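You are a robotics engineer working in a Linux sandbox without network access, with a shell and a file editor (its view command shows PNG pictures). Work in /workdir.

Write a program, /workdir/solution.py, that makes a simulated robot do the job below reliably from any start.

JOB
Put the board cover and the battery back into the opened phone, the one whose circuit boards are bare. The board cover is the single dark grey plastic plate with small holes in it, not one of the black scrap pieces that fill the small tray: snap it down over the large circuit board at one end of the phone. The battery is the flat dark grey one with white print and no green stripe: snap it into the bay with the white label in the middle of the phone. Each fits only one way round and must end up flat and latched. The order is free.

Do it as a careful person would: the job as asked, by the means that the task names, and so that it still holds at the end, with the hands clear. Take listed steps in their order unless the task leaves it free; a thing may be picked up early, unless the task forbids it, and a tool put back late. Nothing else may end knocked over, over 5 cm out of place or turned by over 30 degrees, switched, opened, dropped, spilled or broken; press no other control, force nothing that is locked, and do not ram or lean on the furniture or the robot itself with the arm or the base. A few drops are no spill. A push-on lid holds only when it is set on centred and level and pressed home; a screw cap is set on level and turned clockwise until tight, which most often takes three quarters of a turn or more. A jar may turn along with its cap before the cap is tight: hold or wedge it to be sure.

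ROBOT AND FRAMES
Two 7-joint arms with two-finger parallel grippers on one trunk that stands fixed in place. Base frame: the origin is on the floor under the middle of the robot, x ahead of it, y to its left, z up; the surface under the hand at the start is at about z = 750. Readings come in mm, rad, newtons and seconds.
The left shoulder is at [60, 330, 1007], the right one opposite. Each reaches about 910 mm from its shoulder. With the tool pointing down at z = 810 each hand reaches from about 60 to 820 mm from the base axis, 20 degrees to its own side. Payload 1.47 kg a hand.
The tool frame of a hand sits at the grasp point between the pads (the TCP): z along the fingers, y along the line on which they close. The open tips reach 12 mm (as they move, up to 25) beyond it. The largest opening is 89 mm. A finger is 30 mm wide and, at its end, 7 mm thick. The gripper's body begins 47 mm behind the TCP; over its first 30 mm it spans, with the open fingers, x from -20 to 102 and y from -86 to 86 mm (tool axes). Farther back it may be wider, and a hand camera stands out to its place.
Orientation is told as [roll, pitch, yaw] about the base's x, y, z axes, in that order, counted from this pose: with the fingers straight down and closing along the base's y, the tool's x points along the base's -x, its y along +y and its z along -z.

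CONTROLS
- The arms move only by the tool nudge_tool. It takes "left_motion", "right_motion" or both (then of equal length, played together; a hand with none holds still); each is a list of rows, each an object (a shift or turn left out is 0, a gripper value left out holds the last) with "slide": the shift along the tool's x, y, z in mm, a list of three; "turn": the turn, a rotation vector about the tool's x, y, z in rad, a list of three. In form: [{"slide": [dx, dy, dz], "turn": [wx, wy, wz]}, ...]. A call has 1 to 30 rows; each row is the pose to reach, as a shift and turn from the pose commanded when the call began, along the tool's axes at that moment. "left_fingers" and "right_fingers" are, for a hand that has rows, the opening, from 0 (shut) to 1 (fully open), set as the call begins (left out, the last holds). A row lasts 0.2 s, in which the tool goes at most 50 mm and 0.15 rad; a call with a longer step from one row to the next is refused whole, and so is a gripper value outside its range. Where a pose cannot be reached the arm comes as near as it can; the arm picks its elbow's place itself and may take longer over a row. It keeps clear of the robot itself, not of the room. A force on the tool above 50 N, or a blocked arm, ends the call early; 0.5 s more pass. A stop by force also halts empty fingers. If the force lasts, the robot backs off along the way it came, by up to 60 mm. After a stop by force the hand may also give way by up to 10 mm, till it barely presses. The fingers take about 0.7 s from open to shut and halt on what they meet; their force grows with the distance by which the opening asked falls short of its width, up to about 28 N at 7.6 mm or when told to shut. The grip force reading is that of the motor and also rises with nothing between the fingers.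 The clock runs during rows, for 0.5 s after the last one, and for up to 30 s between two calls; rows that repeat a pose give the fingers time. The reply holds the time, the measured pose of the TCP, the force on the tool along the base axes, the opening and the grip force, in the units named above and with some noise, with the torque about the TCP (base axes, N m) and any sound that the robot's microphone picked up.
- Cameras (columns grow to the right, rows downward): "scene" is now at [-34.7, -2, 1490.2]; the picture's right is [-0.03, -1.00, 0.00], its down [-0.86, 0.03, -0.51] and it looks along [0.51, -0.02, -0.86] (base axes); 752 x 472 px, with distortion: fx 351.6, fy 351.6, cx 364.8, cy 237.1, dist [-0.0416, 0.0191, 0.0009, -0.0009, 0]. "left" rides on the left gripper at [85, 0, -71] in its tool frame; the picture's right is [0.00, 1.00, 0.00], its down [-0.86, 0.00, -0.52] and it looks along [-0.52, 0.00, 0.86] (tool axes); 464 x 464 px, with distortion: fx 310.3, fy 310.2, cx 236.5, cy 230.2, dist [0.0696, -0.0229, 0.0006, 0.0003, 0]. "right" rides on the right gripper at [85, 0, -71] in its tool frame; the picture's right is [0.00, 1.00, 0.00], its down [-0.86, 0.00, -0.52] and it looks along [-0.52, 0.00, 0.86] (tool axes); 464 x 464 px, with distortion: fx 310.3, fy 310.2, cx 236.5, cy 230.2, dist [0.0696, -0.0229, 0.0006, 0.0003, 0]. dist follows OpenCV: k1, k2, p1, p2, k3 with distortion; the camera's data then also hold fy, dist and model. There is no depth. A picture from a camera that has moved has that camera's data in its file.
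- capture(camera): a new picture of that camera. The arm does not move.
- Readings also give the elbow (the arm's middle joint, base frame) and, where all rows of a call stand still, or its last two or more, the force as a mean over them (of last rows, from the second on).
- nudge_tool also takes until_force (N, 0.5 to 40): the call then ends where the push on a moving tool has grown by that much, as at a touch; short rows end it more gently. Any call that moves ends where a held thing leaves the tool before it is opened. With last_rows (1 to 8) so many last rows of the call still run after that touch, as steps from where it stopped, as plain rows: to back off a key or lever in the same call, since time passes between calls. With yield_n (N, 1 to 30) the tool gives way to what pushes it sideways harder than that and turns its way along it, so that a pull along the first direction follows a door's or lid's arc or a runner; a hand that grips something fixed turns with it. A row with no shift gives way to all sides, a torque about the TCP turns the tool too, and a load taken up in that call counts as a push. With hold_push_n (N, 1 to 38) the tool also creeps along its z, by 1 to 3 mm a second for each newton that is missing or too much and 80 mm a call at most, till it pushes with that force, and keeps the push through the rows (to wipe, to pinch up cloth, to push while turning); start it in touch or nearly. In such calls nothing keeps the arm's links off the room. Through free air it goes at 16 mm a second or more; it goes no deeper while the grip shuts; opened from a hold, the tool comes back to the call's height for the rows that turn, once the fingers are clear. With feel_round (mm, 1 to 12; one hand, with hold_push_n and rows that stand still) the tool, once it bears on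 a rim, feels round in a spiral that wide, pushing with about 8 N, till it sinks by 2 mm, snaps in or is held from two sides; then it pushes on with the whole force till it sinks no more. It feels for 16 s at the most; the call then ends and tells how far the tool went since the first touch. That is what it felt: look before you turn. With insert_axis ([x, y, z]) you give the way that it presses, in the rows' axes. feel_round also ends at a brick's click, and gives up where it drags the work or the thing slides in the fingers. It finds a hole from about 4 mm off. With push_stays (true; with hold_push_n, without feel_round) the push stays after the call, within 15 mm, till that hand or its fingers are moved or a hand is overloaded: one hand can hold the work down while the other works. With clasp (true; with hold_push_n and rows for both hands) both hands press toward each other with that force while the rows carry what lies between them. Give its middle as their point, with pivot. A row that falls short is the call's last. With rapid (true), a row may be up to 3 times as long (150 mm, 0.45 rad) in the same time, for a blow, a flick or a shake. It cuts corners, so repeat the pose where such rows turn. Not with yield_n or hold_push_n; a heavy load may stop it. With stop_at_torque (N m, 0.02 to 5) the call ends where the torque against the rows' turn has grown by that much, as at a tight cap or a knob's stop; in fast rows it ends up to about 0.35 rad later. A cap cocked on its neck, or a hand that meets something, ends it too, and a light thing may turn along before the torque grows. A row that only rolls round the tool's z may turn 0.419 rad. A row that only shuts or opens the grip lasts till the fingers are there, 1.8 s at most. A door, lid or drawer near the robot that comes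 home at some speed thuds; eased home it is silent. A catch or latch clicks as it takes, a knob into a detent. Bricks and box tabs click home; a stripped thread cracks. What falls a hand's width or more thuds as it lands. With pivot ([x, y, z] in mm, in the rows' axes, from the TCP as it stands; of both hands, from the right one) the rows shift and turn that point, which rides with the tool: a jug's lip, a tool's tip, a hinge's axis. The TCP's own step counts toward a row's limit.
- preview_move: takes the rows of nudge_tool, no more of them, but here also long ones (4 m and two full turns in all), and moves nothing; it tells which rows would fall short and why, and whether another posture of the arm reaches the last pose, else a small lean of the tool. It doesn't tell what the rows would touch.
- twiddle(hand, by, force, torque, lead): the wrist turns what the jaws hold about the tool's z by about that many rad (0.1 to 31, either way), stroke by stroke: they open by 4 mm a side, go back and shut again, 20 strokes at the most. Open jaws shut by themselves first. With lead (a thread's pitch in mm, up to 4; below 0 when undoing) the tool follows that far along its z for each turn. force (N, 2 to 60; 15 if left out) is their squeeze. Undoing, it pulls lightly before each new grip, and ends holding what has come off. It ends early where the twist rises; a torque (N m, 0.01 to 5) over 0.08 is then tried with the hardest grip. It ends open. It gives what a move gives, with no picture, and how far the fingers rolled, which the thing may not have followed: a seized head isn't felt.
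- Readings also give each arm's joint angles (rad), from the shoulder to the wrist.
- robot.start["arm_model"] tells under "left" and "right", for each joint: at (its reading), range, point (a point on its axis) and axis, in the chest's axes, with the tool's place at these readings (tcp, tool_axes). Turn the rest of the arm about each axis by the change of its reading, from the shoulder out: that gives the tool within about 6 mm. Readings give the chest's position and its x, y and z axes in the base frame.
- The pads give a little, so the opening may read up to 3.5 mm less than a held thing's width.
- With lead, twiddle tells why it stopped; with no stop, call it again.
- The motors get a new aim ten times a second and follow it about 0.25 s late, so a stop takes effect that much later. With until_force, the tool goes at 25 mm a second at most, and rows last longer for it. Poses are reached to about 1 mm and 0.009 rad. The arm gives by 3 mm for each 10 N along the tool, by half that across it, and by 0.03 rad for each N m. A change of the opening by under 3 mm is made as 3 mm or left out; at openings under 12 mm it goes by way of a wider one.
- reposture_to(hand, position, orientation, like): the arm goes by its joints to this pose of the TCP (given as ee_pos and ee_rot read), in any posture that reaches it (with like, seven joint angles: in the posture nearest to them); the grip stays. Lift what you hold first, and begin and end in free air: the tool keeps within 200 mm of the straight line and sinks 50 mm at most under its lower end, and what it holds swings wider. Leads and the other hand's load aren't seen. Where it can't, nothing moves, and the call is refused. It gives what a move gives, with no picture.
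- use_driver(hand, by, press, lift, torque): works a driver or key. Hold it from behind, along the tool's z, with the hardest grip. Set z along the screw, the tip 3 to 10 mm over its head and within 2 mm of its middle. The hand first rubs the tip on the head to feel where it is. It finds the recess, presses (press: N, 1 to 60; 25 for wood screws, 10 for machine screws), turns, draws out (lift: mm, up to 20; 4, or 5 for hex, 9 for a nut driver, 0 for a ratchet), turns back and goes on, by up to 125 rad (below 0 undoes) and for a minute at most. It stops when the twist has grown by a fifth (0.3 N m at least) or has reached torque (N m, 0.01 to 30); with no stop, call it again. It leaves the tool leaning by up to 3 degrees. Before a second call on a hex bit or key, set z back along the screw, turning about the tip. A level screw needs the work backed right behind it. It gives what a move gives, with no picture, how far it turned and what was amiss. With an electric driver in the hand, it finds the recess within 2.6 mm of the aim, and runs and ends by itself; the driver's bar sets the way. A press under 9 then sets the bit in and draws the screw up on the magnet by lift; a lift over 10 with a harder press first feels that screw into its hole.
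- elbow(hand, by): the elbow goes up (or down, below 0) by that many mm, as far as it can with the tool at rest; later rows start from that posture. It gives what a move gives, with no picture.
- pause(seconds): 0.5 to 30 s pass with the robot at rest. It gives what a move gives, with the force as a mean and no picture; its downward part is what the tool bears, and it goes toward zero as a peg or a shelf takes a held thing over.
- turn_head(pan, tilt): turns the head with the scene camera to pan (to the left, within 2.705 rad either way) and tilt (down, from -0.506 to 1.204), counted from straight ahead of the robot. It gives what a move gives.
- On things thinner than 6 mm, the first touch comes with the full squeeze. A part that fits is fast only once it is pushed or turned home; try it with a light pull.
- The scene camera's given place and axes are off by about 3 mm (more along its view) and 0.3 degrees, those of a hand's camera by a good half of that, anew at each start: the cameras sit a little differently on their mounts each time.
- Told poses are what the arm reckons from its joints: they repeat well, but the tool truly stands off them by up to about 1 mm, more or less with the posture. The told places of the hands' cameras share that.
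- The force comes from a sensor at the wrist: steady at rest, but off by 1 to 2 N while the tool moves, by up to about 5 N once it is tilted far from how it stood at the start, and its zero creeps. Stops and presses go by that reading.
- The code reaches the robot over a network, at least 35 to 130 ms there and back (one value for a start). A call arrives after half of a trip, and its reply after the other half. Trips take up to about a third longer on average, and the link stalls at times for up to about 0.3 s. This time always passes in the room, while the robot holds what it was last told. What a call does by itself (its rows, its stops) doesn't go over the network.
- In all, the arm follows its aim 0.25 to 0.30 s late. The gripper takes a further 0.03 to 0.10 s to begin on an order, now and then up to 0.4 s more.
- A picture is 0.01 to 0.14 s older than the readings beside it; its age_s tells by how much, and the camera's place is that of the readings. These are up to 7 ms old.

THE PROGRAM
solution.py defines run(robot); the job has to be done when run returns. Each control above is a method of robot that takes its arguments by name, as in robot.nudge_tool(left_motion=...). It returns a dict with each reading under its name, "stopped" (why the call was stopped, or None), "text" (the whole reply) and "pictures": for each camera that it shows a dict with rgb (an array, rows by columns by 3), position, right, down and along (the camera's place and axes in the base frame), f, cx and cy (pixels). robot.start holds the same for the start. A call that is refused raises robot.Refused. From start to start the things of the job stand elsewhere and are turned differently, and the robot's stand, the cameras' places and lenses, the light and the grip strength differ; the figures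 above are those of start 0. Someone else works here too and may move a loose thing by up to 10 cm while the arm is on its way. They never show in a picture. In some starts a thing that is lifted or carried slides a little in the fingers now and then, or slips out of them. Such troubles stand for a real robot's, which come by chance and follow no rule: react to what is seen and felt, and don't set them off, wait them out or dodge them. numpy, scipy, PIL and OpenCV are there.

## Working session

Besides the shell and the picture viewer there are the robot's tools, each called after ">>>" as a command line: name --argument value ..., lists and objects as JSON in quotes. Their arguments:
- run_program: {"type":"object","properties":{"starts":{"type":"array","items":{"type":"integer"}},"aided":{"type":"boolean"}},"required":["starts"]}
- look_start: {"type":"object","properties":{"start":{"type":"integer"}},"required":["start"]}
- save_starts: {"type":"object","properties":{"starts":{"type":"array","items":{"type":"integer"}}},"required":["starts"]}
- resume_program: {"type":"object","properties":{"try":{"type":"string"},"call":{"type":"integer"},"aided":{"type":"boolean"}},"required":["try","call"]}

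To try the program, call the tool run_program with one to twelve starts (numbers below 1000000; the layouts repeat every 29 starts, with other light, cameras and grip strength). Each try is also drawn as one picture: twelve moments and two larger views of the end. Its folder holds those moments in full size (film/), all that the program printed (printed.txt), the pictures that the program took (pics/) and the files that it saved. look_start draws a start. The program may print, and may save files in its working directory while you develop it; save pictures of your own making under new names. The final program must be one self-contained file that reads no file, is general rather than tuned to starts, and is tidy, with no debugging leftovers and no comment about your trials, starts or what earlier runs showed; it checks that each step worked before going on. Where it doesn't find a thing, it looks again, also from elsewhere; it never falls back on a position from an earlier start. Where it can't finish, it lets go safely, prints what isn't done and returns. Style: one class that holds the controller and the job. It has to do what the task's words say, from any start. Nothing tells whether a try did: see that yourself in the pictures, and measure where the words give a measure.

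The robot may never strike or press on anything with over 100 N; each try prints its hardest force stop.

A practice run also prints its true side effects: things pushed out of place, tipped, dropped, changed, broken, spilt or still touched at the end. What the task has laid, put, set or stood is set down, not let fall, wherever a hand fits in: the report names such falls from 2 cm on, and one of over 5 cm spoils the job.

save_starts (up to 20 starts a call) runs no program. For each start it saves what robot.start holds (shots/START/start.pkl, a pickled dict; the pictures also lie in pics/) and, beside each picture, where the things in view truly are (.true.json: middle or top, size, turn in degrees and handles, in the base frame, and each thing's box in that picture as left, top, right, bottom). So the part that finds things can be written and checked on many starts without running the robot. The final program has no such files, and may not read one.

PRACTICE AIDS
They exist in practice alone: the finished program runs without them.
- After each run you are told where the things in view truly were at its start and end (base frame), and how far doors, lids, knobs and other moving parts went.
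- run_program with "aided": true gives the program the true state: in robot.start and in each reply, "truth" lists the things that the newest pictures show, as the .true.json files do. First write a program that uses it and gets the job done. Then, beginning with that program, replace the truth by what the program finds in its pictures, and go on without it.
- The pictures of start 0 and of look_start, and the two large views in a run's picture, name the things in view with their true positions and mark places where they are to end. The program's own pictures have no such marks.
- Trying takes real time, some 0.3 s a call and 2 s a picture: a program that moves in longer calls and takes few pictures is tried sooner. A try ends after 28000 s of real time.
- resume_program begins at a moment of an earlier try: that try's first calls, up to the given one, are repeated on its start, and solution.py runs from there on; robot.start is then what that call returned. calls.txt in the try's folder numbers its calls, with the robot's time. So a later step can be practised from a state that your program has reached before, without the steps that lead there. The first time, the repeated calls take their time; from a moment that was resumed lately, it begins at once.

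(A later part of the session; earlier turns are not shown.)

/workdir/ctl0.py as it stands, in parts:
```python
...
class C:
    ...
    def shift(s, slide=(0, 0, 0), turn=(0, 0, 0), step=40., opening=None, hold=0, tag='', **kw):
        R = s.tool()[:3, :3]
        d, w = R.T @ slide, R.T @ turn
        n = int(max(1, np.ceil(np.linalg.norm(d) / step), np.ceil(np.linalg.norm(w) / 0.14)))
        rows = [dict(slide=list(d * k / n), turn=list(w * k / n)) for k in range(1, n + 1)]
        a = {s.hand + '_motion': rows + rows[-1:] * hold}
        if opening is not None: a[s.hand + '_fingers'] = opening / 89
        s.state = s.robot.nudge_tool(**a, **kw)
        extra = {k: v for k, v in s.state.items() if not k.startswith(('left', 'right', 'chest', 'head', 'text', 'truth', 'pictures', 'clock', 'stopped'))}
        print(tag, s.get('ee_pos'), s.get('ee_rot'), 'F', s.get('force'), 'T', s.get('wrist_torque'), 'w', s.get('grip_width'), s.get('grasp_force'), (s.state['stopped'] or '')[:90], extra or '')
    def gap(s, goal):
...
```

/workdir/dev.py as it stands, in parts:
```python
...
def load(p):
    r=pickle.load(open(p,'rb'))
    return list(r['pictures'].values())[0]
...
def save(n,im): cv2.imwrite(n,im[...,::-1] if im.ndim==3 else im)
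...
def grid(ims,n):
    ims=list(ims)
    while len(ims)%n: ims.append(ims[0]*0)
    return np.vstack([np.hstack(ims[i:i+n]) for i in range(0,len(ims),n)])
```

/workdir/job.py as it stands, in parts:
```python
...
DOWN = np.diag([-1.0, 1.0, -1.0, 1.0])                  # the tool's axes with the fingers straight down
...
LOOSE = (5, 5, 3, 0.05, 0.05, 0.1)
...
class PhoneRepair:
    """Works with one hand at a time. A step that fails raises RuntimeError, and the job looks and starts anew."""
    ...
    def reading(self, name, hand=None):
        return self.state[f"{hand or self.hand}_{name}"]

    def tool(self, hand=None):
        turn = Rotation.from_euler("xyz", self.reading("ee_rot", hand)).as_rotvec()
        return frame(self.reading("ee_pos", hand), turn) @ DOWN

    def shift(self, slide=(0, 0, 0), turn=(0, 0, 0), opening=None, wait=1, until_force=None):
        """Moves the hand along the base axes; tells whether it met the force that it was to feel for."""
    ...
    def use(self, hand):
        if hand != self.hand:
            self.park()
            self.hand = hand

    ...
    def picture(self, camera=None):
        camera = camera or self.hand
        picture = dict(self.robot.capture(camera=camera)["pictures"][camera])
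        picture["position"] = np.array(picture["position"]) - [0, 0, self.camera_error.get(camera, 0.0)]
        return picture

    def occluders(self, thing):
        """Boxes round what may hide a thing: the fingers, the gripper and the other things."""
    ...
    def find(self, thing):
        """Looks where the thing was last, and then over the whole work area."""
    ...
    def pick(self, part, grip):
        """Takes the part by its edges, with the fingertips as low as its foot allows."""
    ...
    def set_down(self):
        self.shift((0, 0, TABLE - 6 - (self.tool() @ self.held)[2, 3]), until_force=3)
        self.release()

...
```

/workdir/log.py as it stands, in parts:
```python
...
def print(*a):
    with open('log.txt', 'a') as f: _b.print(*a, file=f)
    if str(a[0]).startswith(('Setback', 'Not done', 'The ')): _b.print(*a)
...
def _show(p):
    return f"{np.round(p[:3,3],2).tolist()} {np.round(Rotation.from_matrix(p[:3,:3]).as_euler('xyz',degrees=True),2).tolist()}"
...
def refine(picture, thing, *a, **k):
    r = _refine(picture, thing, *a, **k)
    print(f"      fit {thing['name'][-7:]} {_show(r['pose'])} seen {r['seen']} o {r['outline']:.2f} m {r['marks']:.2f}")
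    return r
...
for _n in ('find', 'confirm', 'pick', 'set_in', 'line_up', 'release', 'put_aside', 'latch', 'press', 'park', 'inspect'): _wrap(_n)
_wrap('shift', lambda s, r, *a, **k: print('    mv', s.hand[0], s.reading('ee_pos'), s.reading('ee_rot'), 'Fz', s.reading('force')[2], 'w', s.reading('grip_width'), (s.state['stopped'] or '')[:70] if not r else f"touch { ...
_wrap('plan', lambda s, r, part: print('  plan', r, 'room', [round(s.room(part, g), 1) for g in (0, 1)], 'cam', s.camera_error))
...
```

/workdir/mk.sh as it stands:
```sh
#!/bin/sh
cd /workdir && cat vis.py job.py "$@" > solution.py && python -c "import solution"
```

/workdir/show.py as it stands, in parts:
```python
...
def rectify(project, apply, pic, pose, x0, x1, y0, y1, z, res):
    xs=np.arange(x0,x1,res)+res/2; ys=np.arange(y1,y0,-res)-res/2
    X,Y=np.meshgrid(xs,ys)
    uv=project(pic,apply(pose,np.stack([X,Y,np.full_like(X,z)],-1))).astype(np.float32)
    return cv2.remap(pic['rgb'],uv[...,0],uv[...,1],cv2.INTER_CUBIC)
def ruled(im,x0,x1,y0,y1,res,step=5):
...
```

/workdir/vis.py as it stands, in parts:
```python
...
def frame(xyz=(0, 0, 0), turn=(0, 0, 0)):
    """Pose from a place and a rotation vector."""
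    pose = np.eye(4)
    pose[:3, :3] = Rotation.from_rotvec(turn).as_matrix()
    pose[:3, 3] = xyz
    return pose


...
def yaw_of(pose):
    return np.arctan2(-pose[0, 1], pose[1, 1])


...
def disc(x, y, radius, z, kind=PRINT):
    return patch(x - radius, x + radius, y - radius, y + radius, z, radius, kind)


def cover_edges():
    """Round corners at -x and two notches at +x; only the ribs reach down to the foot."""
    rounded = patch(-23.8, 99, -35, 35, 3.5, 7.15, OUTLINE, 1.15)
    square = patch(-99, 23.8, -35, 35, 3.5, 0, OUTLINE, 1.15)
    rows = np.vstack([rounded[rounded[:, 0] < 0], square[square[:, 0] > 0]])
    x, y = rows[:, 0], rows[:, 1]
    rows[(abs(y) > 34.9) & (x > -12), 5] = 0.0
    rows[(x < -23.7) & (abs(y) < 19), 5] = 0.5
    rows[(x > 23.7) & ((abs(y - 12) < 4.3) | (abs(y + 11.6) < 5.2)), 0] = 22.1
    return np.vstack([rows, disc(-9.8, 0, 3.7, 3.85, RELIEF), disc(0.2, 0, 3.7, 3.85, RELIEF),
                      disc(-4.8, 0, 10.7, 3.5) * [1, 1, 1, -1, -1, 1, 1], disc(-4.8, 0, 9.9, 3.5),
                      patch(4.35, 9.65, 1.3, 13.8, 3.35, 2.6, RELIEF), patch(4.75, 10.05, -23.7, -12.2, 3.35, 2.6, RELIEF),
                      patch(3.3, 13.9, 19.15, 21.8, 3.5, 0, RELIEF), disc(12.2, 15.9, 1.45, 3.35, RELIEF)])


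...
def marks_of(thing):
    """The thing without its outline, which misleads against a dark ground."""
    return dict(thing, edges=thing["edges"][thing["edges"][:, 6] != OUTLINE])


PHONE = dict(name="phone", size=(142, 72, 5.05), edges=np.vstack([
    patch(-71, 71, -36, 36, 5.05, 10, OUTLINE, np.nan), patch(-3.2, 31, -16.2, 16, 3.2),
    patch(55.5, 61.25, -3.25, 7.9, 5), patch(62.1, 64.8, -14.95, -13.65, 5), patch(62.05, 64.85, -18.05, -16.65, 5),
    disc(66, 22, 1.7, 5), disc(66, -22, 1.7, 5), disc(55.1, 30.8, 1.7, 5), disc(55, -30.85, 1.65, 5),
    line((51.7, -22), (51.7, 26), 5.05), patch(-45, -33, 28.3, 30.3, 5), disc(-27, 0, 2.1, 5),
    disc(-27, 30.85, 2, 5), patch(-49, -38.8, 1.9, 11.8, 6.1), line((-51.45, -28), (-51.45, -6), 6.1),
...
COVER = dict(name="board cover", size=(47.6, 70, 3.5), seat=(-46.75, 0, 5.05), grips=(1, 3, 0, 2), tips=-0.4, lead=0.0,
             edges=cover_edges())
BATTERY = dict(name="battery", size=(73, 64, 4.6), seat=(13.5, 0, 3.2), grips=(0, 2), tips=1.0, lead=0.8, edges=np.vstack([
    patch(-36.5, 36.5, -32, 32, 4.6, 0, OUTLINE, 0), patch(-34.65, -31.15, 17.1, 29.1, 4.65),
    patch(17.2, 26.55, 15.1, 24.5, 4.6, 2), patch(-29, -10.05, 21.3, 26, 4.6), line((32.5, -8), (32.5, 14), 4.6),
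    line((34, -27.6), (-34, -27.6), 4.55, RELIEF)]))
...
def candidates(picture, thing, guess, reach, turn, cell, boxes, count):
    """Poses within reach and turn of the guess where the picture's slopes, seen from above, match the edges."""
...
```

```bash
cd /workdir && cat dev.py show.py && cat > /tmp/a.py <<'E'
import cv2, numpy as np
ims=[cv2.imread(f'runs/016_start6/pics/{n}_left.png') for n in ('146','165','186','267')]
g=lambda im:((im/255.)**0.7*255).astype(np.uint8)
cv2.imwrite('v/a.png', np.vstack([np.hstack([g(i) for i in ims[:2]]),np.hstack([g(i) for i in ims[2:]])]))
E
python < /tmp/a.py; head -c 900 shots/0/pics/*left*.true.json 2>/dev/null || ls shots/0
```

```text
import cv2, numpy as np, pickle, glob, os, json
def load(p):
    r=pickle.load(open(p,'rb'))
    return list(r['pictures'].values())[0]
def project(pic,P):
    P=np.asarray(P,float)
    d=P-np.array(pic['position'])
    x=d@np.array(pic['right']); y=d@np.array(pic['down']); z=d@np.array(pic['along'])
    x=x/z;y=y/z
    k1,k2,p1,p2,k3=pic['dist']
    r2=x*x+y*y; g=1+k1*r2+k2*r2*r2+k3*r2**3
    u=x*g+2*p1*x*y+p2*(r2+2*x*x); v=y*g+p1*(r2+2*y*y)+2*p2*x*y
    return np.stack([pic['f']*u+pic['cx'],pic['fy']*v+pic['cy']],-1)
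def ortho(pic,c,yaw,z,sx,sy,res,interp=cv2.INTER_CUBIC):
    xs=np.arange(-sx/2,sx/2+1e-6,res); ys=-np.arange(-sy/2,sy/2+1e-6,res)
    X,Y=np.meshgrid(xs,ys); co,si=np.cos(yaw),np.sin(yaw)
    P=np.stack([c[0]+co*X-si*Y,c[1]+si*X+co*Y,np.full_like(X,z)],-1)
    uv=project(pic,P).astype(np.float32)
    return cv2.remap(pic['rgb'],uv[...,0],uv[...,1],interp)
def save(n,im): cv2.imwrite(n,im[...,::-1] if im.ndim==3 else im)
def gam(im,g=0.6): return (255*(im/255.)**g).astype(np.uint8)
def grid(ims,n):
    ims=list(ims)
    while len(ims)%n: ims.append(ims[0]*0)
    return np.vstack([np.hstack(ims[i:i+n]) for i in range(0,len(ims),n)])
from dev import load, save, gam, grid, ortho
import pickle, cv2, numpy as np
def overlay(pic, results, k=2, g=0.6):
    im=cv2.resize(gam(pic['rgb'],g),None,fx=k,fy=k,interpolation=cv2.INTER_CUBIC)
    for r in results:
        px,seen,good,res=r['dbg']
        for p,s,gd in zip(px,seen,good):
            if np.all(np.abs(p)<2000):
                cv2.circle(im,(int((p[0]+.5)*k),int((p[1]+.5)*k)),1,(0,255,0) if gd else (255,0,0) if s else (0,0,255),-1)
    return im
def rectify(project, apply, pic, pose, x0, x1, y0, y1, z, res):
    xs=np.arange(x0,x1,res)+res/2; ys=np.arange(y1,y0,-res)-res/2
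    X,Y=np.meshgrid(xs,ys)
    uv=project(pic,apply(pose,np.stack([X,Y,np.full_like(X,z)],-1))).astype(np.float32)
    return cv2.remap(pic['rgb'],uv[...,0],uv[...,1],cv2.INTER_CUBIC)
def ruled(im,x0,x1,y0,y1,res,step=5):
    im=np.ascontiguousarray(im)
    for x in np.arange(np.ceil(x0/step)*step,x1,step):
        for y in np.arange(np.ceil(y0/step)*step,y1,step):
            u,v=int((x-x0)/res),int((y1-y)/res)
            cv2.drawMarker(im,(u,v),(255,0,0),cv2.MARKER_CROSS,5,1)
        cv2.putText(im,f'{x:.0f}',(int((x-x0)/res)-8,12),0,0.4,(255,0,0))
    for y in np.arange(np.ceil(y0/step)*step,y1,step):
        cv2.putText(im,f'{y:.0f}',(0,int((y1-y)/res)+4),0,0.4,(255,0,0))
    return im
{"time_s": 0.0, "things": [{"name": "opened phone", "centre": [595.0, 83.0, 753.0], "size": [142.0, 72.0, 6.0], "yaw": 116.0, "tilt": 0, "foot_top_z": [750.0, 756.0], "box": [7, 185, 134, 271]}, {"name": "old phone battery", "centre": [490.0, -100.0, 753.0], "size": [73.0, 64.0, 5.0], "yaw": 90.0, "tilt": 0, "foot_top_z": [750.0, 755.0]}, {"name": "black board cover", "centre": [490.0, 100.0, 752.0], "size": [48.0, 70.0, 4.0], "yaw": 90.0, "tilt": 0, "foot_top_z": [750.0, 754.0], "box": [26, 112, 91, 179]}, {"name": "metal spudger", "centre": [631.0, -180.0, 754.0], "size": [146.0, 11.0, 6.0], "yaw": -158.0, "tilt": 1, "foot_top_z": [749.0, 758.0]}, {"name": "blue double brush", "centre": [638.0, -153.0, 759.0], "size": [152.0, 27.0, 8.0], "yaw": -63.0, "tilt": 6, "foot_top_z": [748.0, 770.0]}, {"name": "curved tweezers", "centre": [621.0, -230.0, 758.0], "size": [128.0, 6.0, 15.0], "yaw
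```

View /workdir/v/a.png

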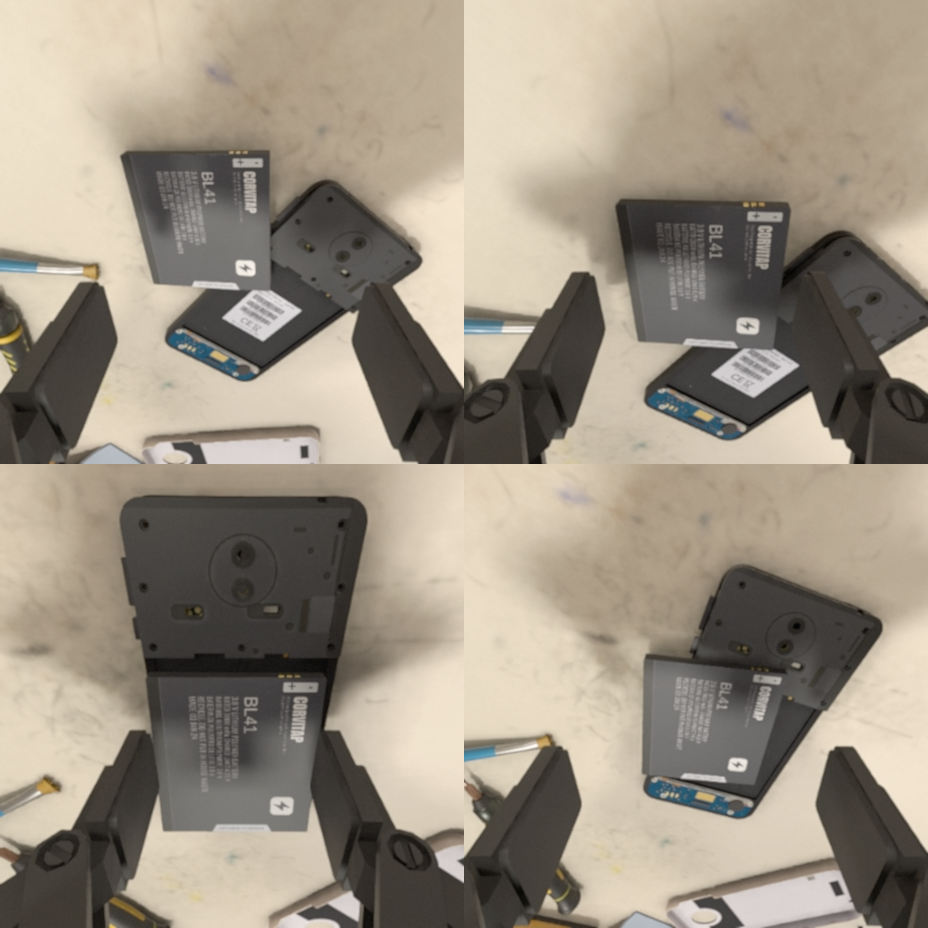

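```bash
cd /workdir && cat > exp1.py <<'E'

def run(robot):
    s = PhoneRepair(robot)
    s.hand = "right"; s.use("left")
    s.find(PHONE)
    part = BATTERY
    s.find(part)
    home = s.places[part['name']].copy()
    for k in range(7):
        try:
            if k: s.find(part)
            s.pick(part, 0)
            print('The pick', k, 't', s.state['clock'], 'w', s.reading('grip_width'), 'f', s.reading('grasp_force'), 'held z', s.held[2, 3].round(2))
            for j in range(6):
                d = np.array([0, -1, 0]) * (60 if s.tool()[1, 3] > home[1, 3] - 30 else -60)
                if j % 3 == 0: s.shift(wait=15); what = 'wait'
                elif j % 3 == 1: s.shift(d); what = 'slide'
                else: s.shift(turn=(0, 0, 0.8 if yaw_of(s.tool()) < 1.2 else -0.8)); what = 'turn'
                r = refine(s.picture(), marks_of(part), s.tool() @ s.held, LOOSE, s.occluders(part), (8, 8))
                print('The  ', what, 't', s.state['clock'], 'w', s.reading('grip_width'), 'f', s.reading('grasp_force'), _show(DOWN @ inv(s.tool()) @ r['pose']), round(r['marks'], 2))
            s.set_down()
        except RuntimeError as e:
            print('Setback', e, s.state['clock'], s.state['text'][:330])
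E
./mk.sh log.py exp1.py
```

```text
(no output)
```

>>> run_program --starts '[6]'

```text
start 6: the program ran to its end; ended at 242 s after 200 calls; force stops 0; side effects: none; picture: runs/017_start6/film.png
truly, at the start (base frame, mm): opened phone middle [656.0, 54.0, 753.0], turned 0.0 degrees; curved tweezers middle [721.0, -180.0, 758.0], turned 138.0 degrees; curved tweezers leg middle [731.0, -179.0, 756.0], turned to -0.0 degrees (shut 0.0, open 6.0); charger switch middle [725.0, -349.0, 770.0], slid to 0.0 (shut 0.0, open 14.0); metal spudger middle [731.0, -130.0, 754.0], turned -158.0 degrees; blue double brush middle [738.0, -103.0, 759.0], turned -63.0 degrees; old phone battery middle [590.0, -50.0, 753.0], turned 90.0 degrees; battery charger middle [764.0, -384.0, 758.0], turned -90.0 degrees; black board cover middle [590.0, 150.0, 752.0], turned 90.0 degrees; green toothbrush middle [873.0, -254.0, 758.0], turned -13.0 degrees; new phone battery middle [600.0, -500.0, 753.0], turned -78.0 degrees; small speckled brush middle [886.0, -211.0, 753.0], turned 2.0 degrees; long maroon brush middle [881.0, -226.0, 755.0], turned 0.0 degrees; red screwdriver middle [906.0, -195.0, 757.0], turned 8.0 degrees; precision screwdriver middle [794.0, -43.0, 757.0], turned -144.0 degrees; broad tweezers leg middle [887.0, -182.0, 756.0], turned to -0.0 degrees (shut 0.0, open 4.0)
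truly, at the end (base frame, mm): opened phone middle [656.0, 54.0, 753.0], turned 0.0 degrees; old phone battery middle [586.0, -98.0, 753.0], turned 89.0 degrees; long volume key middle [608.0, 17.0, 754.0], slid to -0.0 (shut 0.0, open 1.0); phone power key middle [624.0, 17.0, 754.0], slid to -0.0 (shut 0.0, open 1.0); blue double brush middle [738.0, -103.0, 759.0], turned -63.0 degrees; curved tweezers middle [721.0, -180.0, 758.0], turned 138.0 degrees; curved tweezers leg middle [730.0, -179.0, 756.0], turned to -0.0 degrees (shut 0.0, open 6.0); black board cover middle [590.0, 150.0, 752.0], turned 90.0 degrees; charger switch middle [725.0, -349.0, 770.0], slid to 0.0 (shut 0.0, open 14.0); straight tweezers middle [886.0, -149.0, 756.0], turned 180.0 degrees; long maroon brush middle [881.0, -226.0, 755.0], turned 0.0 degrees; green toothbrush middle [873.0, -254.0, 758.0], turned -13.0 degrees; battery charger middle [764.0, -384.0, 758.0], turned -90.0 degrees; new phone battery middle [600.0, -500.0, 753.0], turned -78.0 degrees; alcohol bottle middle [939.0, -25.0, 850.0], turned -90.0 degrees; bottle cap middle [939.0, -25.0, 901.0], turned -90.0 degrees
truly, parts that move: curved tweezers leg turns from 0 (shut) to 6 (open) degrees: -0 at the start, -0 to -0 on the way, -0 at the end; charger switch slides from 0 (shut) to 14 (open) mm: 0 at the start, 0 to 0 on the way, 0 at the end; broad tweezers leg turns from 0 (shut) to 4 (open) degrees: -0 at the start, -0 to -0 on the way, -0 at the end; screwdriver swivel turns from 0 (shut) to 360 (open) degrees: 0 at the start, 0 to 0 on the way, 0 at the end; long volume key slides from 0 (shut) to 1 (open) mm: -0 at the start, -0 to -0 on the way, -0 at the end; phone power key slides from 0 (shut) to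 1 (open) mm: -0 at the start, -0 to -0 on the way, -0 at the end; straight tweezers leg turns from 0 (shut) to 8 (open) degrees: -0 at the start, -0 to -0 on the way, -0 at the end

The   turn t 128.0 w 63.6 f 28.0 [0.68, -1.24, -22.14] [0.14, -0.08, -0.14] 0.98
Setback the battery slipped out of the fingers 151.0 clock: 151.0
left_ee_pos: [595.0, -52.0, 790.0]
left_ee_rot: [-0.002, 0.0, 1.566]
left_force: [0.2, 0.0, -0.1]
left_wrist_torque: [-0.01, 0.02, 0.0]
left_grip_width: 24.4
left_grasp_force: 3.1
left_joint angles: [0.834, 0.869, -0.314, 1.312, 0.283, 1.002, -1.103]
left_elbow: [244.0, 151.2, 1157.9]
right_ee_pos: [349.9, -400.2, 1
The pick 4 t 164.5 w 63.6 f 27.9 held z 21.7
The   wait t 168.3 w 63.6 f 27.5 [-0.15, -1.47, -22.26] [0.25, -0.0, -0.13] 0.99
The   slide t 169.9 w 63.6 f 27.7 [-0.28, -1.12, -22.09] [0.25, 0.03, -0.12] 0.99
The   turn t 172.4 w 63.6 f 28.1 [0.32, -1.41, -21.57] [0.17, -0.07, -0.15] 0.99
The   wait t 176.4 w 63.6 f 28.2 [0.43, -1.26, -21.87] [0.27, -0.1, -0.11] 0.99
Setback the battery slipped out of the fingers 178.1 clock: 178.1
left_ee_pos: [589.6, -51.8, 789.2]
left_ee_rot: [-0.002, 0.002, 0.761]
left_force: [0.4, 0.1, -0.2]
left_wrist_torque: [-0.01, 0.05, 0.0]
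left_grip_width: 0.0
left_grasp_force: 21.5
left_joint angles: [0.721, 0.831, -0.138, 1.349, 0.124, 0.969, -1.824]
left_elbow: [253.8, 169.9, 1166.0]
right_ee_pos: [350.0, -400.1,
The pick 5 t 191.9 w 63.6 f 27.8 held z 21.9
The   wait t 195.7 w 63.6 f 27.9 [0.5, -1.05, -22.19] [0.36, -0.12, 0.17] 0.99
The   slide t 197.3 w 63.6 f 27.8 [0.31, -1.21, -22.15] [0.34, -0.09, 0.18] 0.99
The   turn t 199.9 w 63.6 f 28.2 [-0.09, -1.47, -22.46] [0.44, 0.01, 0.18] 0.99
The   wait t 203.8 w 63.6 f 27.9 [-0.1, -1.44, -22.47] [0.32, 0.01, 0.19] 0.99
Setback the battery slipped out of the fingers 205.3 clock: 205.3
left_ee_pos: [589.2, -69.2, 789.8]
left_ee_rot: [0.002, 0.0, 1.559]
left_force: [0.2, 0.0, -0.3]
left_wrist_torque: [0.01, 0.02, 0.0]
left_grip_width: 0.0
left_grasp_force: 20.8
left_joint angles: [0.812, 0.885, -0.25, 1.271, 0.227, 1.018, -1.052]
left_elbow: [247.8, 151.3, 1153.0]
right_ee_pos: [350.0, -400.0, 1000
The pick 6 t 219.5 w 63.6 f 27.9 held z 21.9
The   wait t 223.3 w 63.6 f 28.3 [0.05, -1.19, -22.35] [-0.08, 0.11, -0.21] 0.99
The   slide t 224.9 w 63.6 f 27.8 [-0.28, -1.45, -22.06] [0.04, 0.11, -0.18] 0.99
The   turn t 227.4 w 63.6 f 27.6 [0.22, -1.33, -21.89] [-0.07, -0.03, -0.23] 0.99
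The   wait t 231.4 w 63.6 f 27.3 [0.29, -1.34, -21.88] [-0.1, -0.02, -0.21] 0.99
The   slide t 233.0 w 63.6 f 27.9 [0.38, -1.27, -21.67] [-0.1, -0.02, -0.25] 0.99
The   turn t 235.5 w 63.6 f 27.9 [-0.08, -1.3, -22.02] [-0.01, 0.14, -0.3] 0.99
```

```bash
cd /workdir && grep '^The\|^Setback\|^stopped\|left the tool\|^left_grip_w' runs/017_start6/log.txt | cut -c1-150 | head -60; grep -n -A22 'Setback' runs/017_start6/printed.txt | grep -i 'stop\|heard\|row' | head
```

```text
The pick 0 t 37.9 w 63.6 f 27.8 held z 21.2
The   wait t 41.6 w 63.6 f 27.4 [0.79, -1.12, -21.51] [0.19, -0.19, -0.12] 0.98
The   slide t 43.4 w 63.6 f 27.6 [0.67, -1.2, -21.23] [0.21, -0.16, -0.1] 0.98
The   turn t 46.0 w 63.6 f 27.7 [1.02, -1.3, -21.57] [0.21, -0.2, -0.16] 0.98
The   wait t 49.9 w 63.6 f 28.0 [1.13, -1.32, -21.58] [0.22, -0.22, -0.13] 0.98
The   slide t 51.5 w 63.6 f 27.5 [1.13, -1.61, -21.17] [0.22, -0.17, -0.15] 0.98
The   turn t 54.1 w 63.6 f 27.3 [0.49, -1.33, -21.48] [0.31, -0.09, -0.12] 0.98
The pick 1 t 73.4 w 63.6 f 27.7 held z 22.0
The   wait t 77.2 w 63.6 f 27.4 [-0.51, -1.32, -22.21] [0.01, 0.11, -0.38] 0.99
The   slide t 78.8 w 63.6 f 27.8 [0.07, -1.45, -22.23] [-0.04, 0.11, -0.4] 0.99
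The   turn t 81.3 w 63.6 f 28.0 [0.23, -1.22, -22.1] [0.02, -0.03, -0.27] 0.99
The   wait t 85.3 w 63.6 f 28.4 [0.23, -1.17, -22.19] [0.02, -0.05, -0.24] 0.99
The   slide t 86.9 w 63.6 f 27.8 [0.64, -1.26, -22.1] [0.02, -0.04, -0.23] 0.99
The   turn t 89.5 w 63.6 f 27.4 [0.06, -1.41, -22.29] [0.03, 0.03, -0.31] 0.99
The pick 2 t 111.7 w 63.6 f 27.4 held z 21.8
The   wait t 115.5 w 63.6 f 27.6 [0.52, -1.05, -22.08] [0.08, -0.02, -0.09] 0.98
The   slide t 117.1 w 63.6 f 27.6 [0.72, -1.67, -21.88] [-0.04, 0.0, -0.11] 0.98
The   turn t 119.6 w 63.6 f 27.9 [1.13, -1.24, -22.41] [-0.05, -0.12, -0.18] 0.98
The   wait t 123.7 w 63.6 f 27.9 [0.82, -1.64, -22.1] [0.02, -0.12, -0.13] 0.98
The   slide t 125.2 w 63.6 f 27.7 [1.02, -1.24, -21.9] [0.07, -0.13, -0.15] 0.98
The   turn t 128.0 w 63.6 f 28.0 [0.68, -1.24, -22.14] [0.14, -0.08, -0.14] 0.98
Setback the battery slipped out of the fingers 151.0 clock: 151.0
left_grip_width: 24.4
The pick 4 t 164.5 w 63.6 f 27.9 held z 21.7
The   wait t 168.3 w 63.6 f 27.5 [-0.15, -1.47, -22.26] [0.25, -0.0, -0.13] 0.99
The   slide t 169.9 w 63.6 f 27.7 [-0.28, -1.12, -22.09] [0.25, 0.03, -0.12] 0.99
The   turn t 172.4 w 63.6 f 28.1 [0.32, -1.41, -21.57] [0.17, -0.07, -0.15] 0.99
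The   wait t 176.4 w 63.6 f 28.2 [0.43, -1.26, -21.87] [0.27, -0.1, -0.11] 0.99
Setback the battery slipped out of the fingers 178.1 clock: 178.1
left_grip_width: 0.0
The pick 5 t 191.9 w 63.6 f 27.8 held z 21.9
The   wait t 195.7 w 63.6 f 27.9 [0.5, -1.05, -22.19] [0.36, -0.12, 0.17] 0.99
The   slide t 197.3 w 63.6 f 27.8 [0.31, -1.21, -22.15] [0.34, -0.09, 0.18] 0.99
The   turn t 199.9 w 63.6 f 28.2 [-0.09, -1.47, -22.46] [0.44, 0.01, 0.18] 0.99
The   wait t 203.8 w 63.6 f 27.9 [-0.1, -1.44, -22.47] [0.32, 0.01, 0.19] 0.99
Setback the battery slipped out of the fingers 205.3 clock: 205.3
left_grip_width: 0.0
The pick 6 t 219.5 w 63.6 f 27.9 held z 21.9
The   wait t 223.3 w 63.6 f 28.3 [0.05, -1.19, -22.35] [-0.08, 0.11, -0.21] 0.99
The   slide t 224.9 w 63.6 f 27.8 [-0.28, -1.45, -22.06] [0.04, 0.11, -0.18] 0.99
The   turn t 227.4 w 63.6 f 27.6 [0.22, -1.33, -21.89] [-0.07, -0.03, -0.23] 0.99
The   wait t 231.4 w 63.6 f 27.3 [0.29, -1.34, -21.88] [-0.1, -0.02, -0.21] 0.99
The   slide t 233.0 w 63.6 f 27.9 [0.38, -1.27, -21.67] [-0.1, -0.02, -0.25] 0.99
The   turn t 235.5 w 63.6 f 27.9 [-0.08, -1.3, -22.02] [-0.01, 0.14, -0.3] 0.99
```

```bash
cd /workdir && cat runs/016_start11/pics/$(ls runs/016_start11/pics | grep json | tail -1); echo; for s in 11 12 1 8; do echo == $s; ls runs/016_start$s/pics | grep png | tr '\n' ' '; echo; grep -c picture runs/016_start$s/log.txt; done; grep -B4 -A1 'sight battery' runs/016_start12/log.txt | grep -v '^--' | cut -c1-130 | head -24
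```

```text
{"position": [496.8, 81.0, 872.7], "right": [0.2427, 0.9701, 0.0021], "down": [0.8294, -0.2086, 0.5183], "along": [0.5033, -0.1239, -0.8552], "f": 310.3, "cx": 236.5, "cy": 230.2, "fy": 310.2, "dist": [0.0696, -0.0229, 0.0006, 0.0003, 0], "model": "radial", "age_s": 0.041}
== 11
000_left.png 000_right.png 000_scene.png 007_left.png 013_left.png 017_left.png 023_left.png 032_left.png 043_left.png 046_left.png 049_left.png 052_left.png 060_left.png 065_left.png 070_left.png 076_left.png 085_left.png 097_left.png 100_left.png 103_left.png 108_left.png 110_left.png 113_left.png 117_left.png 125_left.png 
22
== 12
000_left.png 000_right.png 000_scene.png 008_left.png 014_left.png 018_left.png 024_left.png 034_left.png 044_left.png 048_left.png 051_left.png 054_left.png 062_left.png 068_left.png 076_left.png 085_right.png 096_right.png 108_right.png 123_right.png 129_right.png 137_right.png 147_right.png 161_right.png 166_right.png 175_right.png 187_right.png 190_right.png 192_right.png 196_right.png 202_right.png 
27
== 1
000_left.png 000_right.png 000_scene.png 008_left.png 014_left.png 019_left.png 027_scene.png 033_left.png 038_left.png 043_left.png 049_left.png 055_left.png 064_right.png 070_right.png 080_left.png 086_left.png 096_left.png 110_left.png 113_left.png 115_left.png 118_left.png 121_left.png 129_left.png 134_left.png 139_left.png 148_right.png 159_right.png 173_right.png 176_right.png 178_right.png 181_right.png 189_right.png 
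29
== 8
000_left.png 000_right.png 000_scene.png 008_left.png 014_left.png 018_left.png 024_left.png 036_left.png 041_left.png 047_left.png 055_left.png 069_left.png 074_left.png 084_left.png 089_left.png 095_left.png 103_left.png 120_left.png 124_left.png 125_left.png 128_left.png 131_left.png 139_left.png 144_left.png 149_left.png 155_left.png 166_left.png 179_left.png 182_left.png 184_left.png 191_left.png 195_left.png 208_left.png 213_left.png 221_left.png 230_left.png 233_left.png 236_left.png 239_left.png 246_left.png 
37
      fit phone [663.91, -9.17, 751.53] [-0.01, -0.39, -132.56] seen 212 o 0.67 m 0.52
      fit phone [663.91, -9.17, 751.53] [-0.01, -0.39, -132.56] seen 212 o 0.67 m 0.52
      fit phone [678.36, -1.53, 750.12] [0.01, 0.01, 52.06] seen 125 o 0.28 m 0.18
      fit phone [656.97, 2.8, 750.08] [-0.03, 0.1, -121.23] seen 232 o 0.13 m 0.18
  sight battery [True, False] offset [1.83, 1.29, 16.44] [0.27, -0.23, 0.1] held [-0.61, -1.22, -19.76] [0.1, -0.23, -179.82]
Setback: the phone is no longer under the hand
      fit phone [664.17, -8.59, 750.7] [0.04, 0.0, -132.59] seen 218 o 0.26 m 0.36
      fit phone [664.16, -8.6, 750.7] [0.04, 0.0, -132.59] seen 218 o 0.27 m 0.36
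      fit phone [675.69, 5.53, 750.07] [0.02, -0.02, 46.69] seen 110 o 0.24 m 0.18
      fit phone [639.7, 1.73, 750.28] [0.0, -0.01, -105.18] seen 126 o 0.13 m 0.13
  sight battery [True, False] offset [1.09, 2.15, 16.98] [-0.05, 0.06, 0.13] held [-0.63, -1.47, -19.72] [-0.1, -0.23, -179.97]
Setback: the phone is no longer under the hand
    mv r [653.5, -19.9, 789.6] [-0.002, 0.002, 0.826] Fz -1.2 w 63.6  
    picture [596.5, -82.7, 858.7]
      fit battery [654.07, -21.23, 769.74] [0.34, -0.45, -132.57] seen 140 o 0.00 m 0.99
      fit phone [664.07, -9.46, 751.91] [0.06, -0.03, -132.69] seen 240 o 0.57 m 0.69
  sight battery [True, True] offset [1.95, 0.64, 14.62] [0.28, -0.42, 0.12] held [-0.56, -1.28, -19.87] [0.23, -0.34, -179.9]
    mv r [653.5, -18.8, 781.8] [-0.002, 0.002, 0.824] Fz -0.8 w 63.6  
    mv r [653.4, -18.8, 780.5] [-0.002, 0.002, 0.826] Fz -0.8 w 63.6  
    picture [596.3, -81.8, 849.7]
      fit battery [653.83, -20.34, 760.76] [0.31, -0.45, -132.57] seen 140 o 0.00 m 0.99
      fit phone [663.88, -9.61, 752.29] [0.08, -0.01, -132.72] seen 326 o 0.52 m 0.64
  sight battery [True, True] offset [1.2, -0.09, 5.27] [0.24, -0.44, 0.15] held [-0.8, -1.32, -19.74] [0.2, -0.34, -179.89]
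    mv r [653.6, -18.3, 776.3] [0.0, 0.0, 0.826] Fz 0.5 w 63.6 touch 5 
```

```bash
cd /workdir && cat >> dev.py <<'E'
def loadp(run,n):
    f=[p for p in glob.glob(f'runs/{run}/pics/{n:03d}_*.png')][0]
    pic=json.load(open(f[:-4]+'.json')); pic['rgb']=cv2.imread(f)[...,::-1].copy()
    for k in ('position','right','down','along'): pic[k]=np.array(pic[k],float)
    return pic
def logged(run):
    """pictures of a run with the fits logged after each"""
    import re
    nums=sorted(int(os.path.basename(p)[:3]) for p in glob.glob(f'runs/{run}/pics/*.png') if not os.path.basename(p).startswith('000'))
    out=[];step=''
    for l in open(f'runs/{run}/log.txt'):
        if l.startswith('['): step=l.strip()
        if l.startswith('    mv'): mv=l
        if l.startswith('    picture'):
            pic=loadp(run,nums[len(out)]); pic['position']=np.array(eval(l[l.index('['):])); pic['n']=nums[len(out)]; pic['fits']=[]; pic['step']=step; pic['mv']=mv; out.append(pic)
        m=re.match(r'\s+fit (.*?) (\[.*?\]) (\[.*?\]) seen (\d+) o (\S+) m (\S+)',l)
        if m:
            from scipy.spatial.transform import Rotation as R
            T=np.eye(4);T[:3,3]=eval(m[2]);T[:3,:3]=R.from_euler('xyz',eval(m[3]),degrees=True).as_matrix()
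            out[-1]['fits'].append((m[1],T,float(m[5]),float(m[6])))
    return out
E
cat > /tmp/a.py <<'E'
from vis import *
from show import *
from dev import logged
ims=[]
for s in (1,6,11,12):
    P=logged(f'016_start{s}')
    a=[p for p in P if 'pick board' in p['step']][0]
    b=[p for p in P if 'inspect board' in p['step']][-1]
    for p in (a,b):
        T=[f for f in p['fits'] if 'cover' in f[0]][0][1]
        im=rectify(project,apply,p,T,-28,28,-39,39,3.5,0.16)
        m=np.median(im[100:-100,60:-60]); im=(np.clip(im/m*0.45,0,1)**0.8*255).astype(np.uint8)
        ims.append(ruled(im,-28,28,-39,39,0.16,10))
save('v/a.png',grid(ims[0::2]+ims[1::2],4))
E
python < /tmp/a.py
```

```text
(no output)
```

View /workdir/v/a.png

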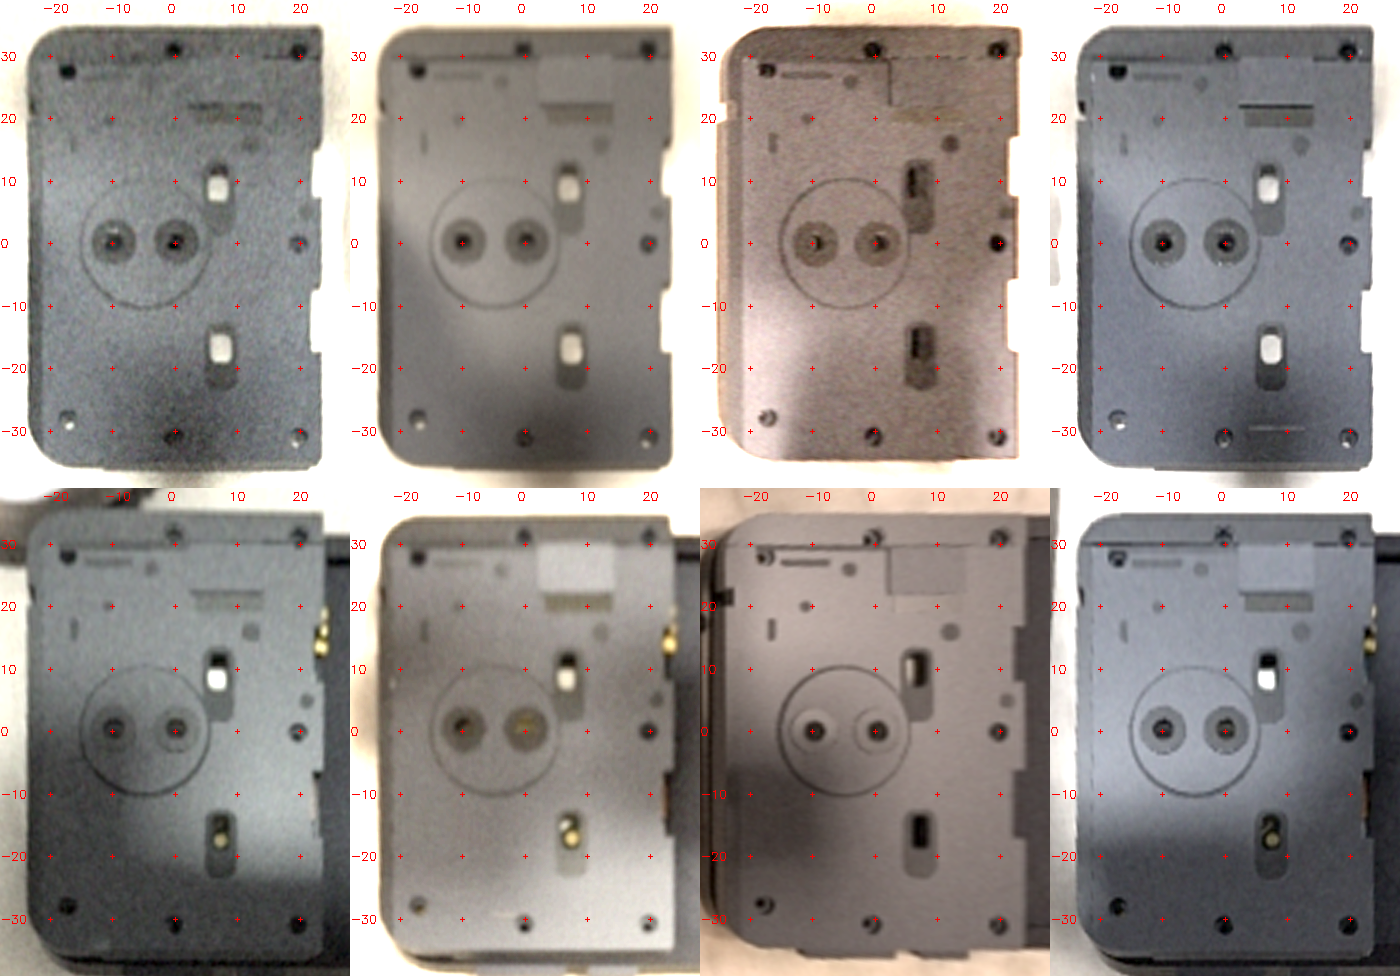

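```bash
cd /workdir && cat > /tmp/a.py <<'E'
from vis import *
from show import *
from dev import logged
holes=[(-17.1,28),(-17.1,-28),(0,31),(0,-31),(19.8,31),(19.8,-31),(19.8,0),(-9.8,0),(0.2,0),(-4,26),(-10.5,20),(21,5)]
acc={h:[] for h in holes}; avg=[]
for s in (1,4,6,8,11,12):
    P=logged(f'016_start{s}')
    for p in P:
        if not any(k in p['step'] for k in ('pick board','confirm board','inspect board','line_up board')): continue
        F=[f for f in p['fits'] if 'cover' in f[0] and f[3]>0.75]
        if not F: continue
        T=F[0][1]
        im=rectify(project,apply,p,T,-28,28,-39,39,3.5,0.1).astype(float).mean(-1)
        L=np.log(im+3); L-=cv2.medianBlur((im).astype(np.uint8),61).astype(float).clip(1).__add__(3).__array__().__class__(0) if False else np.log(cv2.medianBlur(im.astype(np.uint8),61)+3.0)
        avg.append(L)
A=np.median(avg,0); print(len(avg))
for x,y in holes:
    u,v=int((x+28)/0.1),int((39-y)/0.1); w=np.clip(-A[v-22:v+23,u-22:u+23],0,None); m=w>w.max()*0.5
    vv,uu=np.nonzero(m); print((x,y),np.round([(uu.mean()+u-22+.5)*.1-28,39-(vv.mean()+v-22+.5)*.1,np.sqrt(m.sum()/np.pi)*.1,w.max()],2))
save('v/a.png',ruled(np.dstack([np.clip(150+A*250,0,255).astype(np.uint8)]*3),-28,28,-39,39,0.1,5))
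E
python < /tmp/a.py
```

```text
29
(-17.1, 28) [-17.22  27.81   1.16   1.25]
(-17.1, -28) [-17.16 -27.98   1.26   0.95]
(0, 31) [-0.22 31.51  0.79  1.54]
(0, -31) [ -0.09 -30.98   1.22   1.23]
(19.8, 31) [19.88 31.08  1.14  1.22]
(19.8, -31) [ 19.83 -31.     1.18   1.25]
(19.8, 0) [19.69  0.03  1.08  1.23]
(-9.8, 0) [-9.77  0.31  1.35  1.16]
(0.2, 0) [0.29 0.31 1.39 0.98]
(-4, 26) [-3.83 25.9   1.03  0.37]
(-10.5, 20) [-10.78  19.91   0.8    0.36]
(21, 5) [21.06  4.96  1.05  0.43]
```

View /workdir/v/a.png

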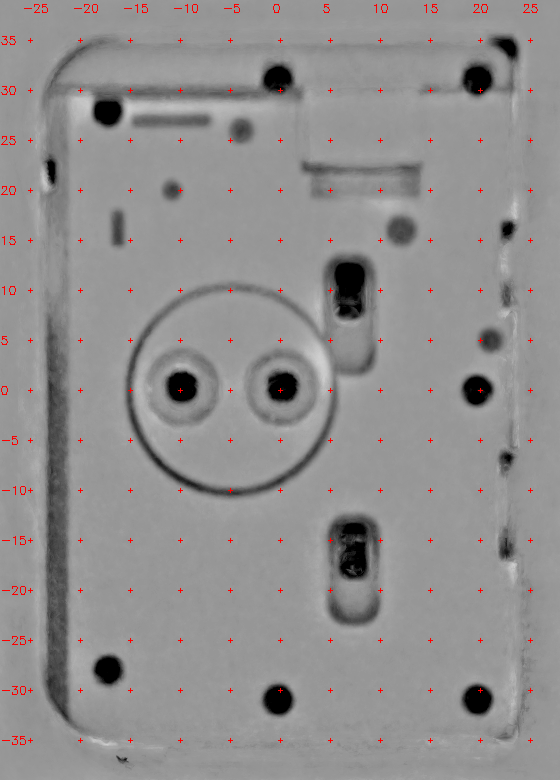

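```bash
cd /workdir && python - <<'E'
s=open('vis.py').read()
s=s.replace('''def cover_edges():''','''def hole(x, y, radius, z):
    return disc(x, y, radius, z) * [1, 1, 1, -1, -1, 1, 1]


def cover_edges():''')
s=s.replace('''                      disc(-4.8, 0, 10.7, 3.5) * [1, 1, 1, -1, -1, 1, 1], disc(-4.8, 0, 9.9, 3.5),
''','''                      hole(-9.8, 0, 1.6, 3.85), hole(0.2, 0, 1.6, 3.85), hole(-4.8, 0, 10.7, 3.5), disc(-4.8, 0, 9.9, 3.5),
                      *(hole(x, y, 1.4, 3.5) for x, half in ((-17.2, 28), (-0.1, 31), (19.8, 31)) for y in (half, -half)),
                      hole(19.8, 0, 1.4, 3.5),
''')
open('vis.py','w').write(s)
E
cat > /tmp/a.py <<'E'
from vis import *
from show import *
from dev import logged
import time
def sh(p): return f"{np.round(p[:3,3],1).tolist()} {np.round(Rotation.from_matrix(p[:3,:3]).as_euler('xyz',degrees=True),1).tolist()}"
LOOSE=(5,5,3,.05,.05,.1)
P4={p['n']:p for p in logged('016_start4')}; P6={p['n']:p for p in logged('016_start6')}
cases=[(P4[79],COVER,(556,-64),-177),(P4[85],COVER,(556,-64),-177),(P4[90],COVER,(556,-64),-177),(P6[140],BATTERY,(638,6),38),(P6[146],BATTERY,(638,6),38),(P6[156],BATTERY,(638,6),38),(P6[165],BATTERY,(640,-12),40),(P6[186],BATTERY,(672,50),0),(P6[261],BATTERY,(650,29),20),(P6[267],BATTERY,(650,29),20)]
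for p,th,xy,yaw in cases:
    print(p['n'],th['name'])
    z=768 if p['n']==186 else 755
    for name,model,cell in (('all',th,2.0),('all',th,1.2),('marks',marks_of(th),1.2),('marks',marks_of(th),0.8)):
        t=time.time()
        C=candidates(p,model,frame((*xy,z),(0,0,np.radians(yaw))),(50,50),np.pi,cell,[],3)
        print('  ',name,cell,f'{time.time()-t:.2f}s',[(round(c[0,3]),round(c[1,3]),round(np.degrees(yaw_of(c)))) for c in C])
E
python < /tmp/a.py
```

```text
79 board cover
   all 2.0 0.20s [(543, -49, 93), (542, -73, 82), (543, -47, -87)]
   all 1.2 0.52s [(543, -74, 83), (551, -63, -177), (542, -44, 103)]
   marks 1.2 0.51s [(550, -64, -177), (560, -63, 16), (560, -65, -13)]
   marks 0.8 1.31s [(550, -63, -177), (560, -64, -3), (559, -61, 29)]
85 board cover
   all 2.0 0.18s [(545, -49, 93), (544, -73, 88), (556, -60, -177)]
   all 1.2 0.53s [(544, -48, 93), (543, -74, 83), (544, -48, -87)]
   marks 1.2 0.53s [(550, -63, -177), (560, -63, 6), (510, -101, -81)]
   marks 0.8 1.20s [(550, -64, -177), (559, -63, 7), (576, -66, -27)]
90 board cover
   all 2.0 0.17s [(548, -64, -177), (542, -73, 93), (508, -67, 3)]
   all 1.2 0.51s [(549, -64, -177), (542, -74, 90), (522, -63, 0)]
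   marks 1.2 0.50s [(549, -64, -177), (557, -64, 19), (557, -66, -13)]
   marks 0.8 1.16s [(548, -65, -177), (558, -64, 16), (558, -66, -12)]
140 battery
   all 2.0 0.19s [(640, -13, 43), (616, 47, -96), (621, 51, 93)]
   all 1.2 0.57s [(641, -13, 41), (638, -11, -139), (619, 50, 86)]
   marks 1.2 0.54s [(642, -13, 41), (642, 58, 179), (637, -12, -142)]
   marks 0.8 1.46s [(643, -13, 42), (641, 57, -180), (636, -11, -138)]
146 battery
   all 2.0 0.20s [(643, -13, 38), (637, -12, -142), (668, 49, 176)]
   all 1.2 0.56s [(643, -14, 38), (637, -12, -139), (667, 49, 179)]
   marks 1.2 0.68s [(643, -13, 41), (646, 54, -173), (636, -13, -142)]
   marks 0.8 1.54s [(643, -12, 40), (650, 55, 179), (632, -17, -50)]
156 battery
   all 2.0 0.20s [(642, -12, 43), (636, -11, -142), (669, 48, -8)]
   all 1.2 0.59s [(637, -12, -142), (642, -11, 44), (666, 50, 176)]
   marks 1.2 0.58s [(643, -12, 41), (649, 58, 179), (636, -13, -142)]
   marks 0.8 1.46s [(643, -13, 40), (650, 57, 179), (632, -17, -50)]
165 battery
   all 2.0 0.19s [(643, -12, 40), (638, -13, -140), (623, 26, 114)]
   all 1.2 0.56s [(642, -13, 37), (638, -14, -143), (634, -18, -36)]
   marks 1.2 0.57s [(644, -13, 40), (639, -28, -61), (693, 0, 20)]
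   marks 0.8 1.43s [(643, -13, 38), (693, 0, 21), (640, -28, -61)]
186 battery
   all 2.0 0.19s [(626, 50, 0), (626, 52, 180), (622, 56, -92)]
   all 1.2 0.55s [(625, 50, -3), (625, 54, -180), (623, 56, -90)]
   marks 1.2 0.67s [(673, 49, 0), (718, 37, -17), (647, 52, 174)]
   marks 0.8 1.67s [(672, 48, 0), (718, 36, -17), (687, 45, -11)]
261 battery
   all 2.0 0.23s [(611, 49, -91), (616, 57, 177), (608, 50, 80)]
   all 1.2 0.65s [(610, 48, -92), (663, 56, -180), (614, 50, 85)]
   marks 1.2 0.64s [(661, 34, 14), (613, 58, -180), (653, 32, -81)]
   marks 0.8 1.66s [(660, 34, 12), (613, 58, 179), (691, 51, 91)]
267 battery
   all 2.0 0.21s [(612, 47, -95), (617, 55, 177), (690, 48, 89)]
   all 1.2 0.63s [(608, 51, -84), (613, 58, -180), (690, 49, 90)]
   marks 1.2 0.60s [(660, 35, 12), (613, 58, -180), (691, 50, 90)]
   marks 0.8 1.70s [(660, 35, 12), (613, 58, 179), (691, 51, 91)]
```

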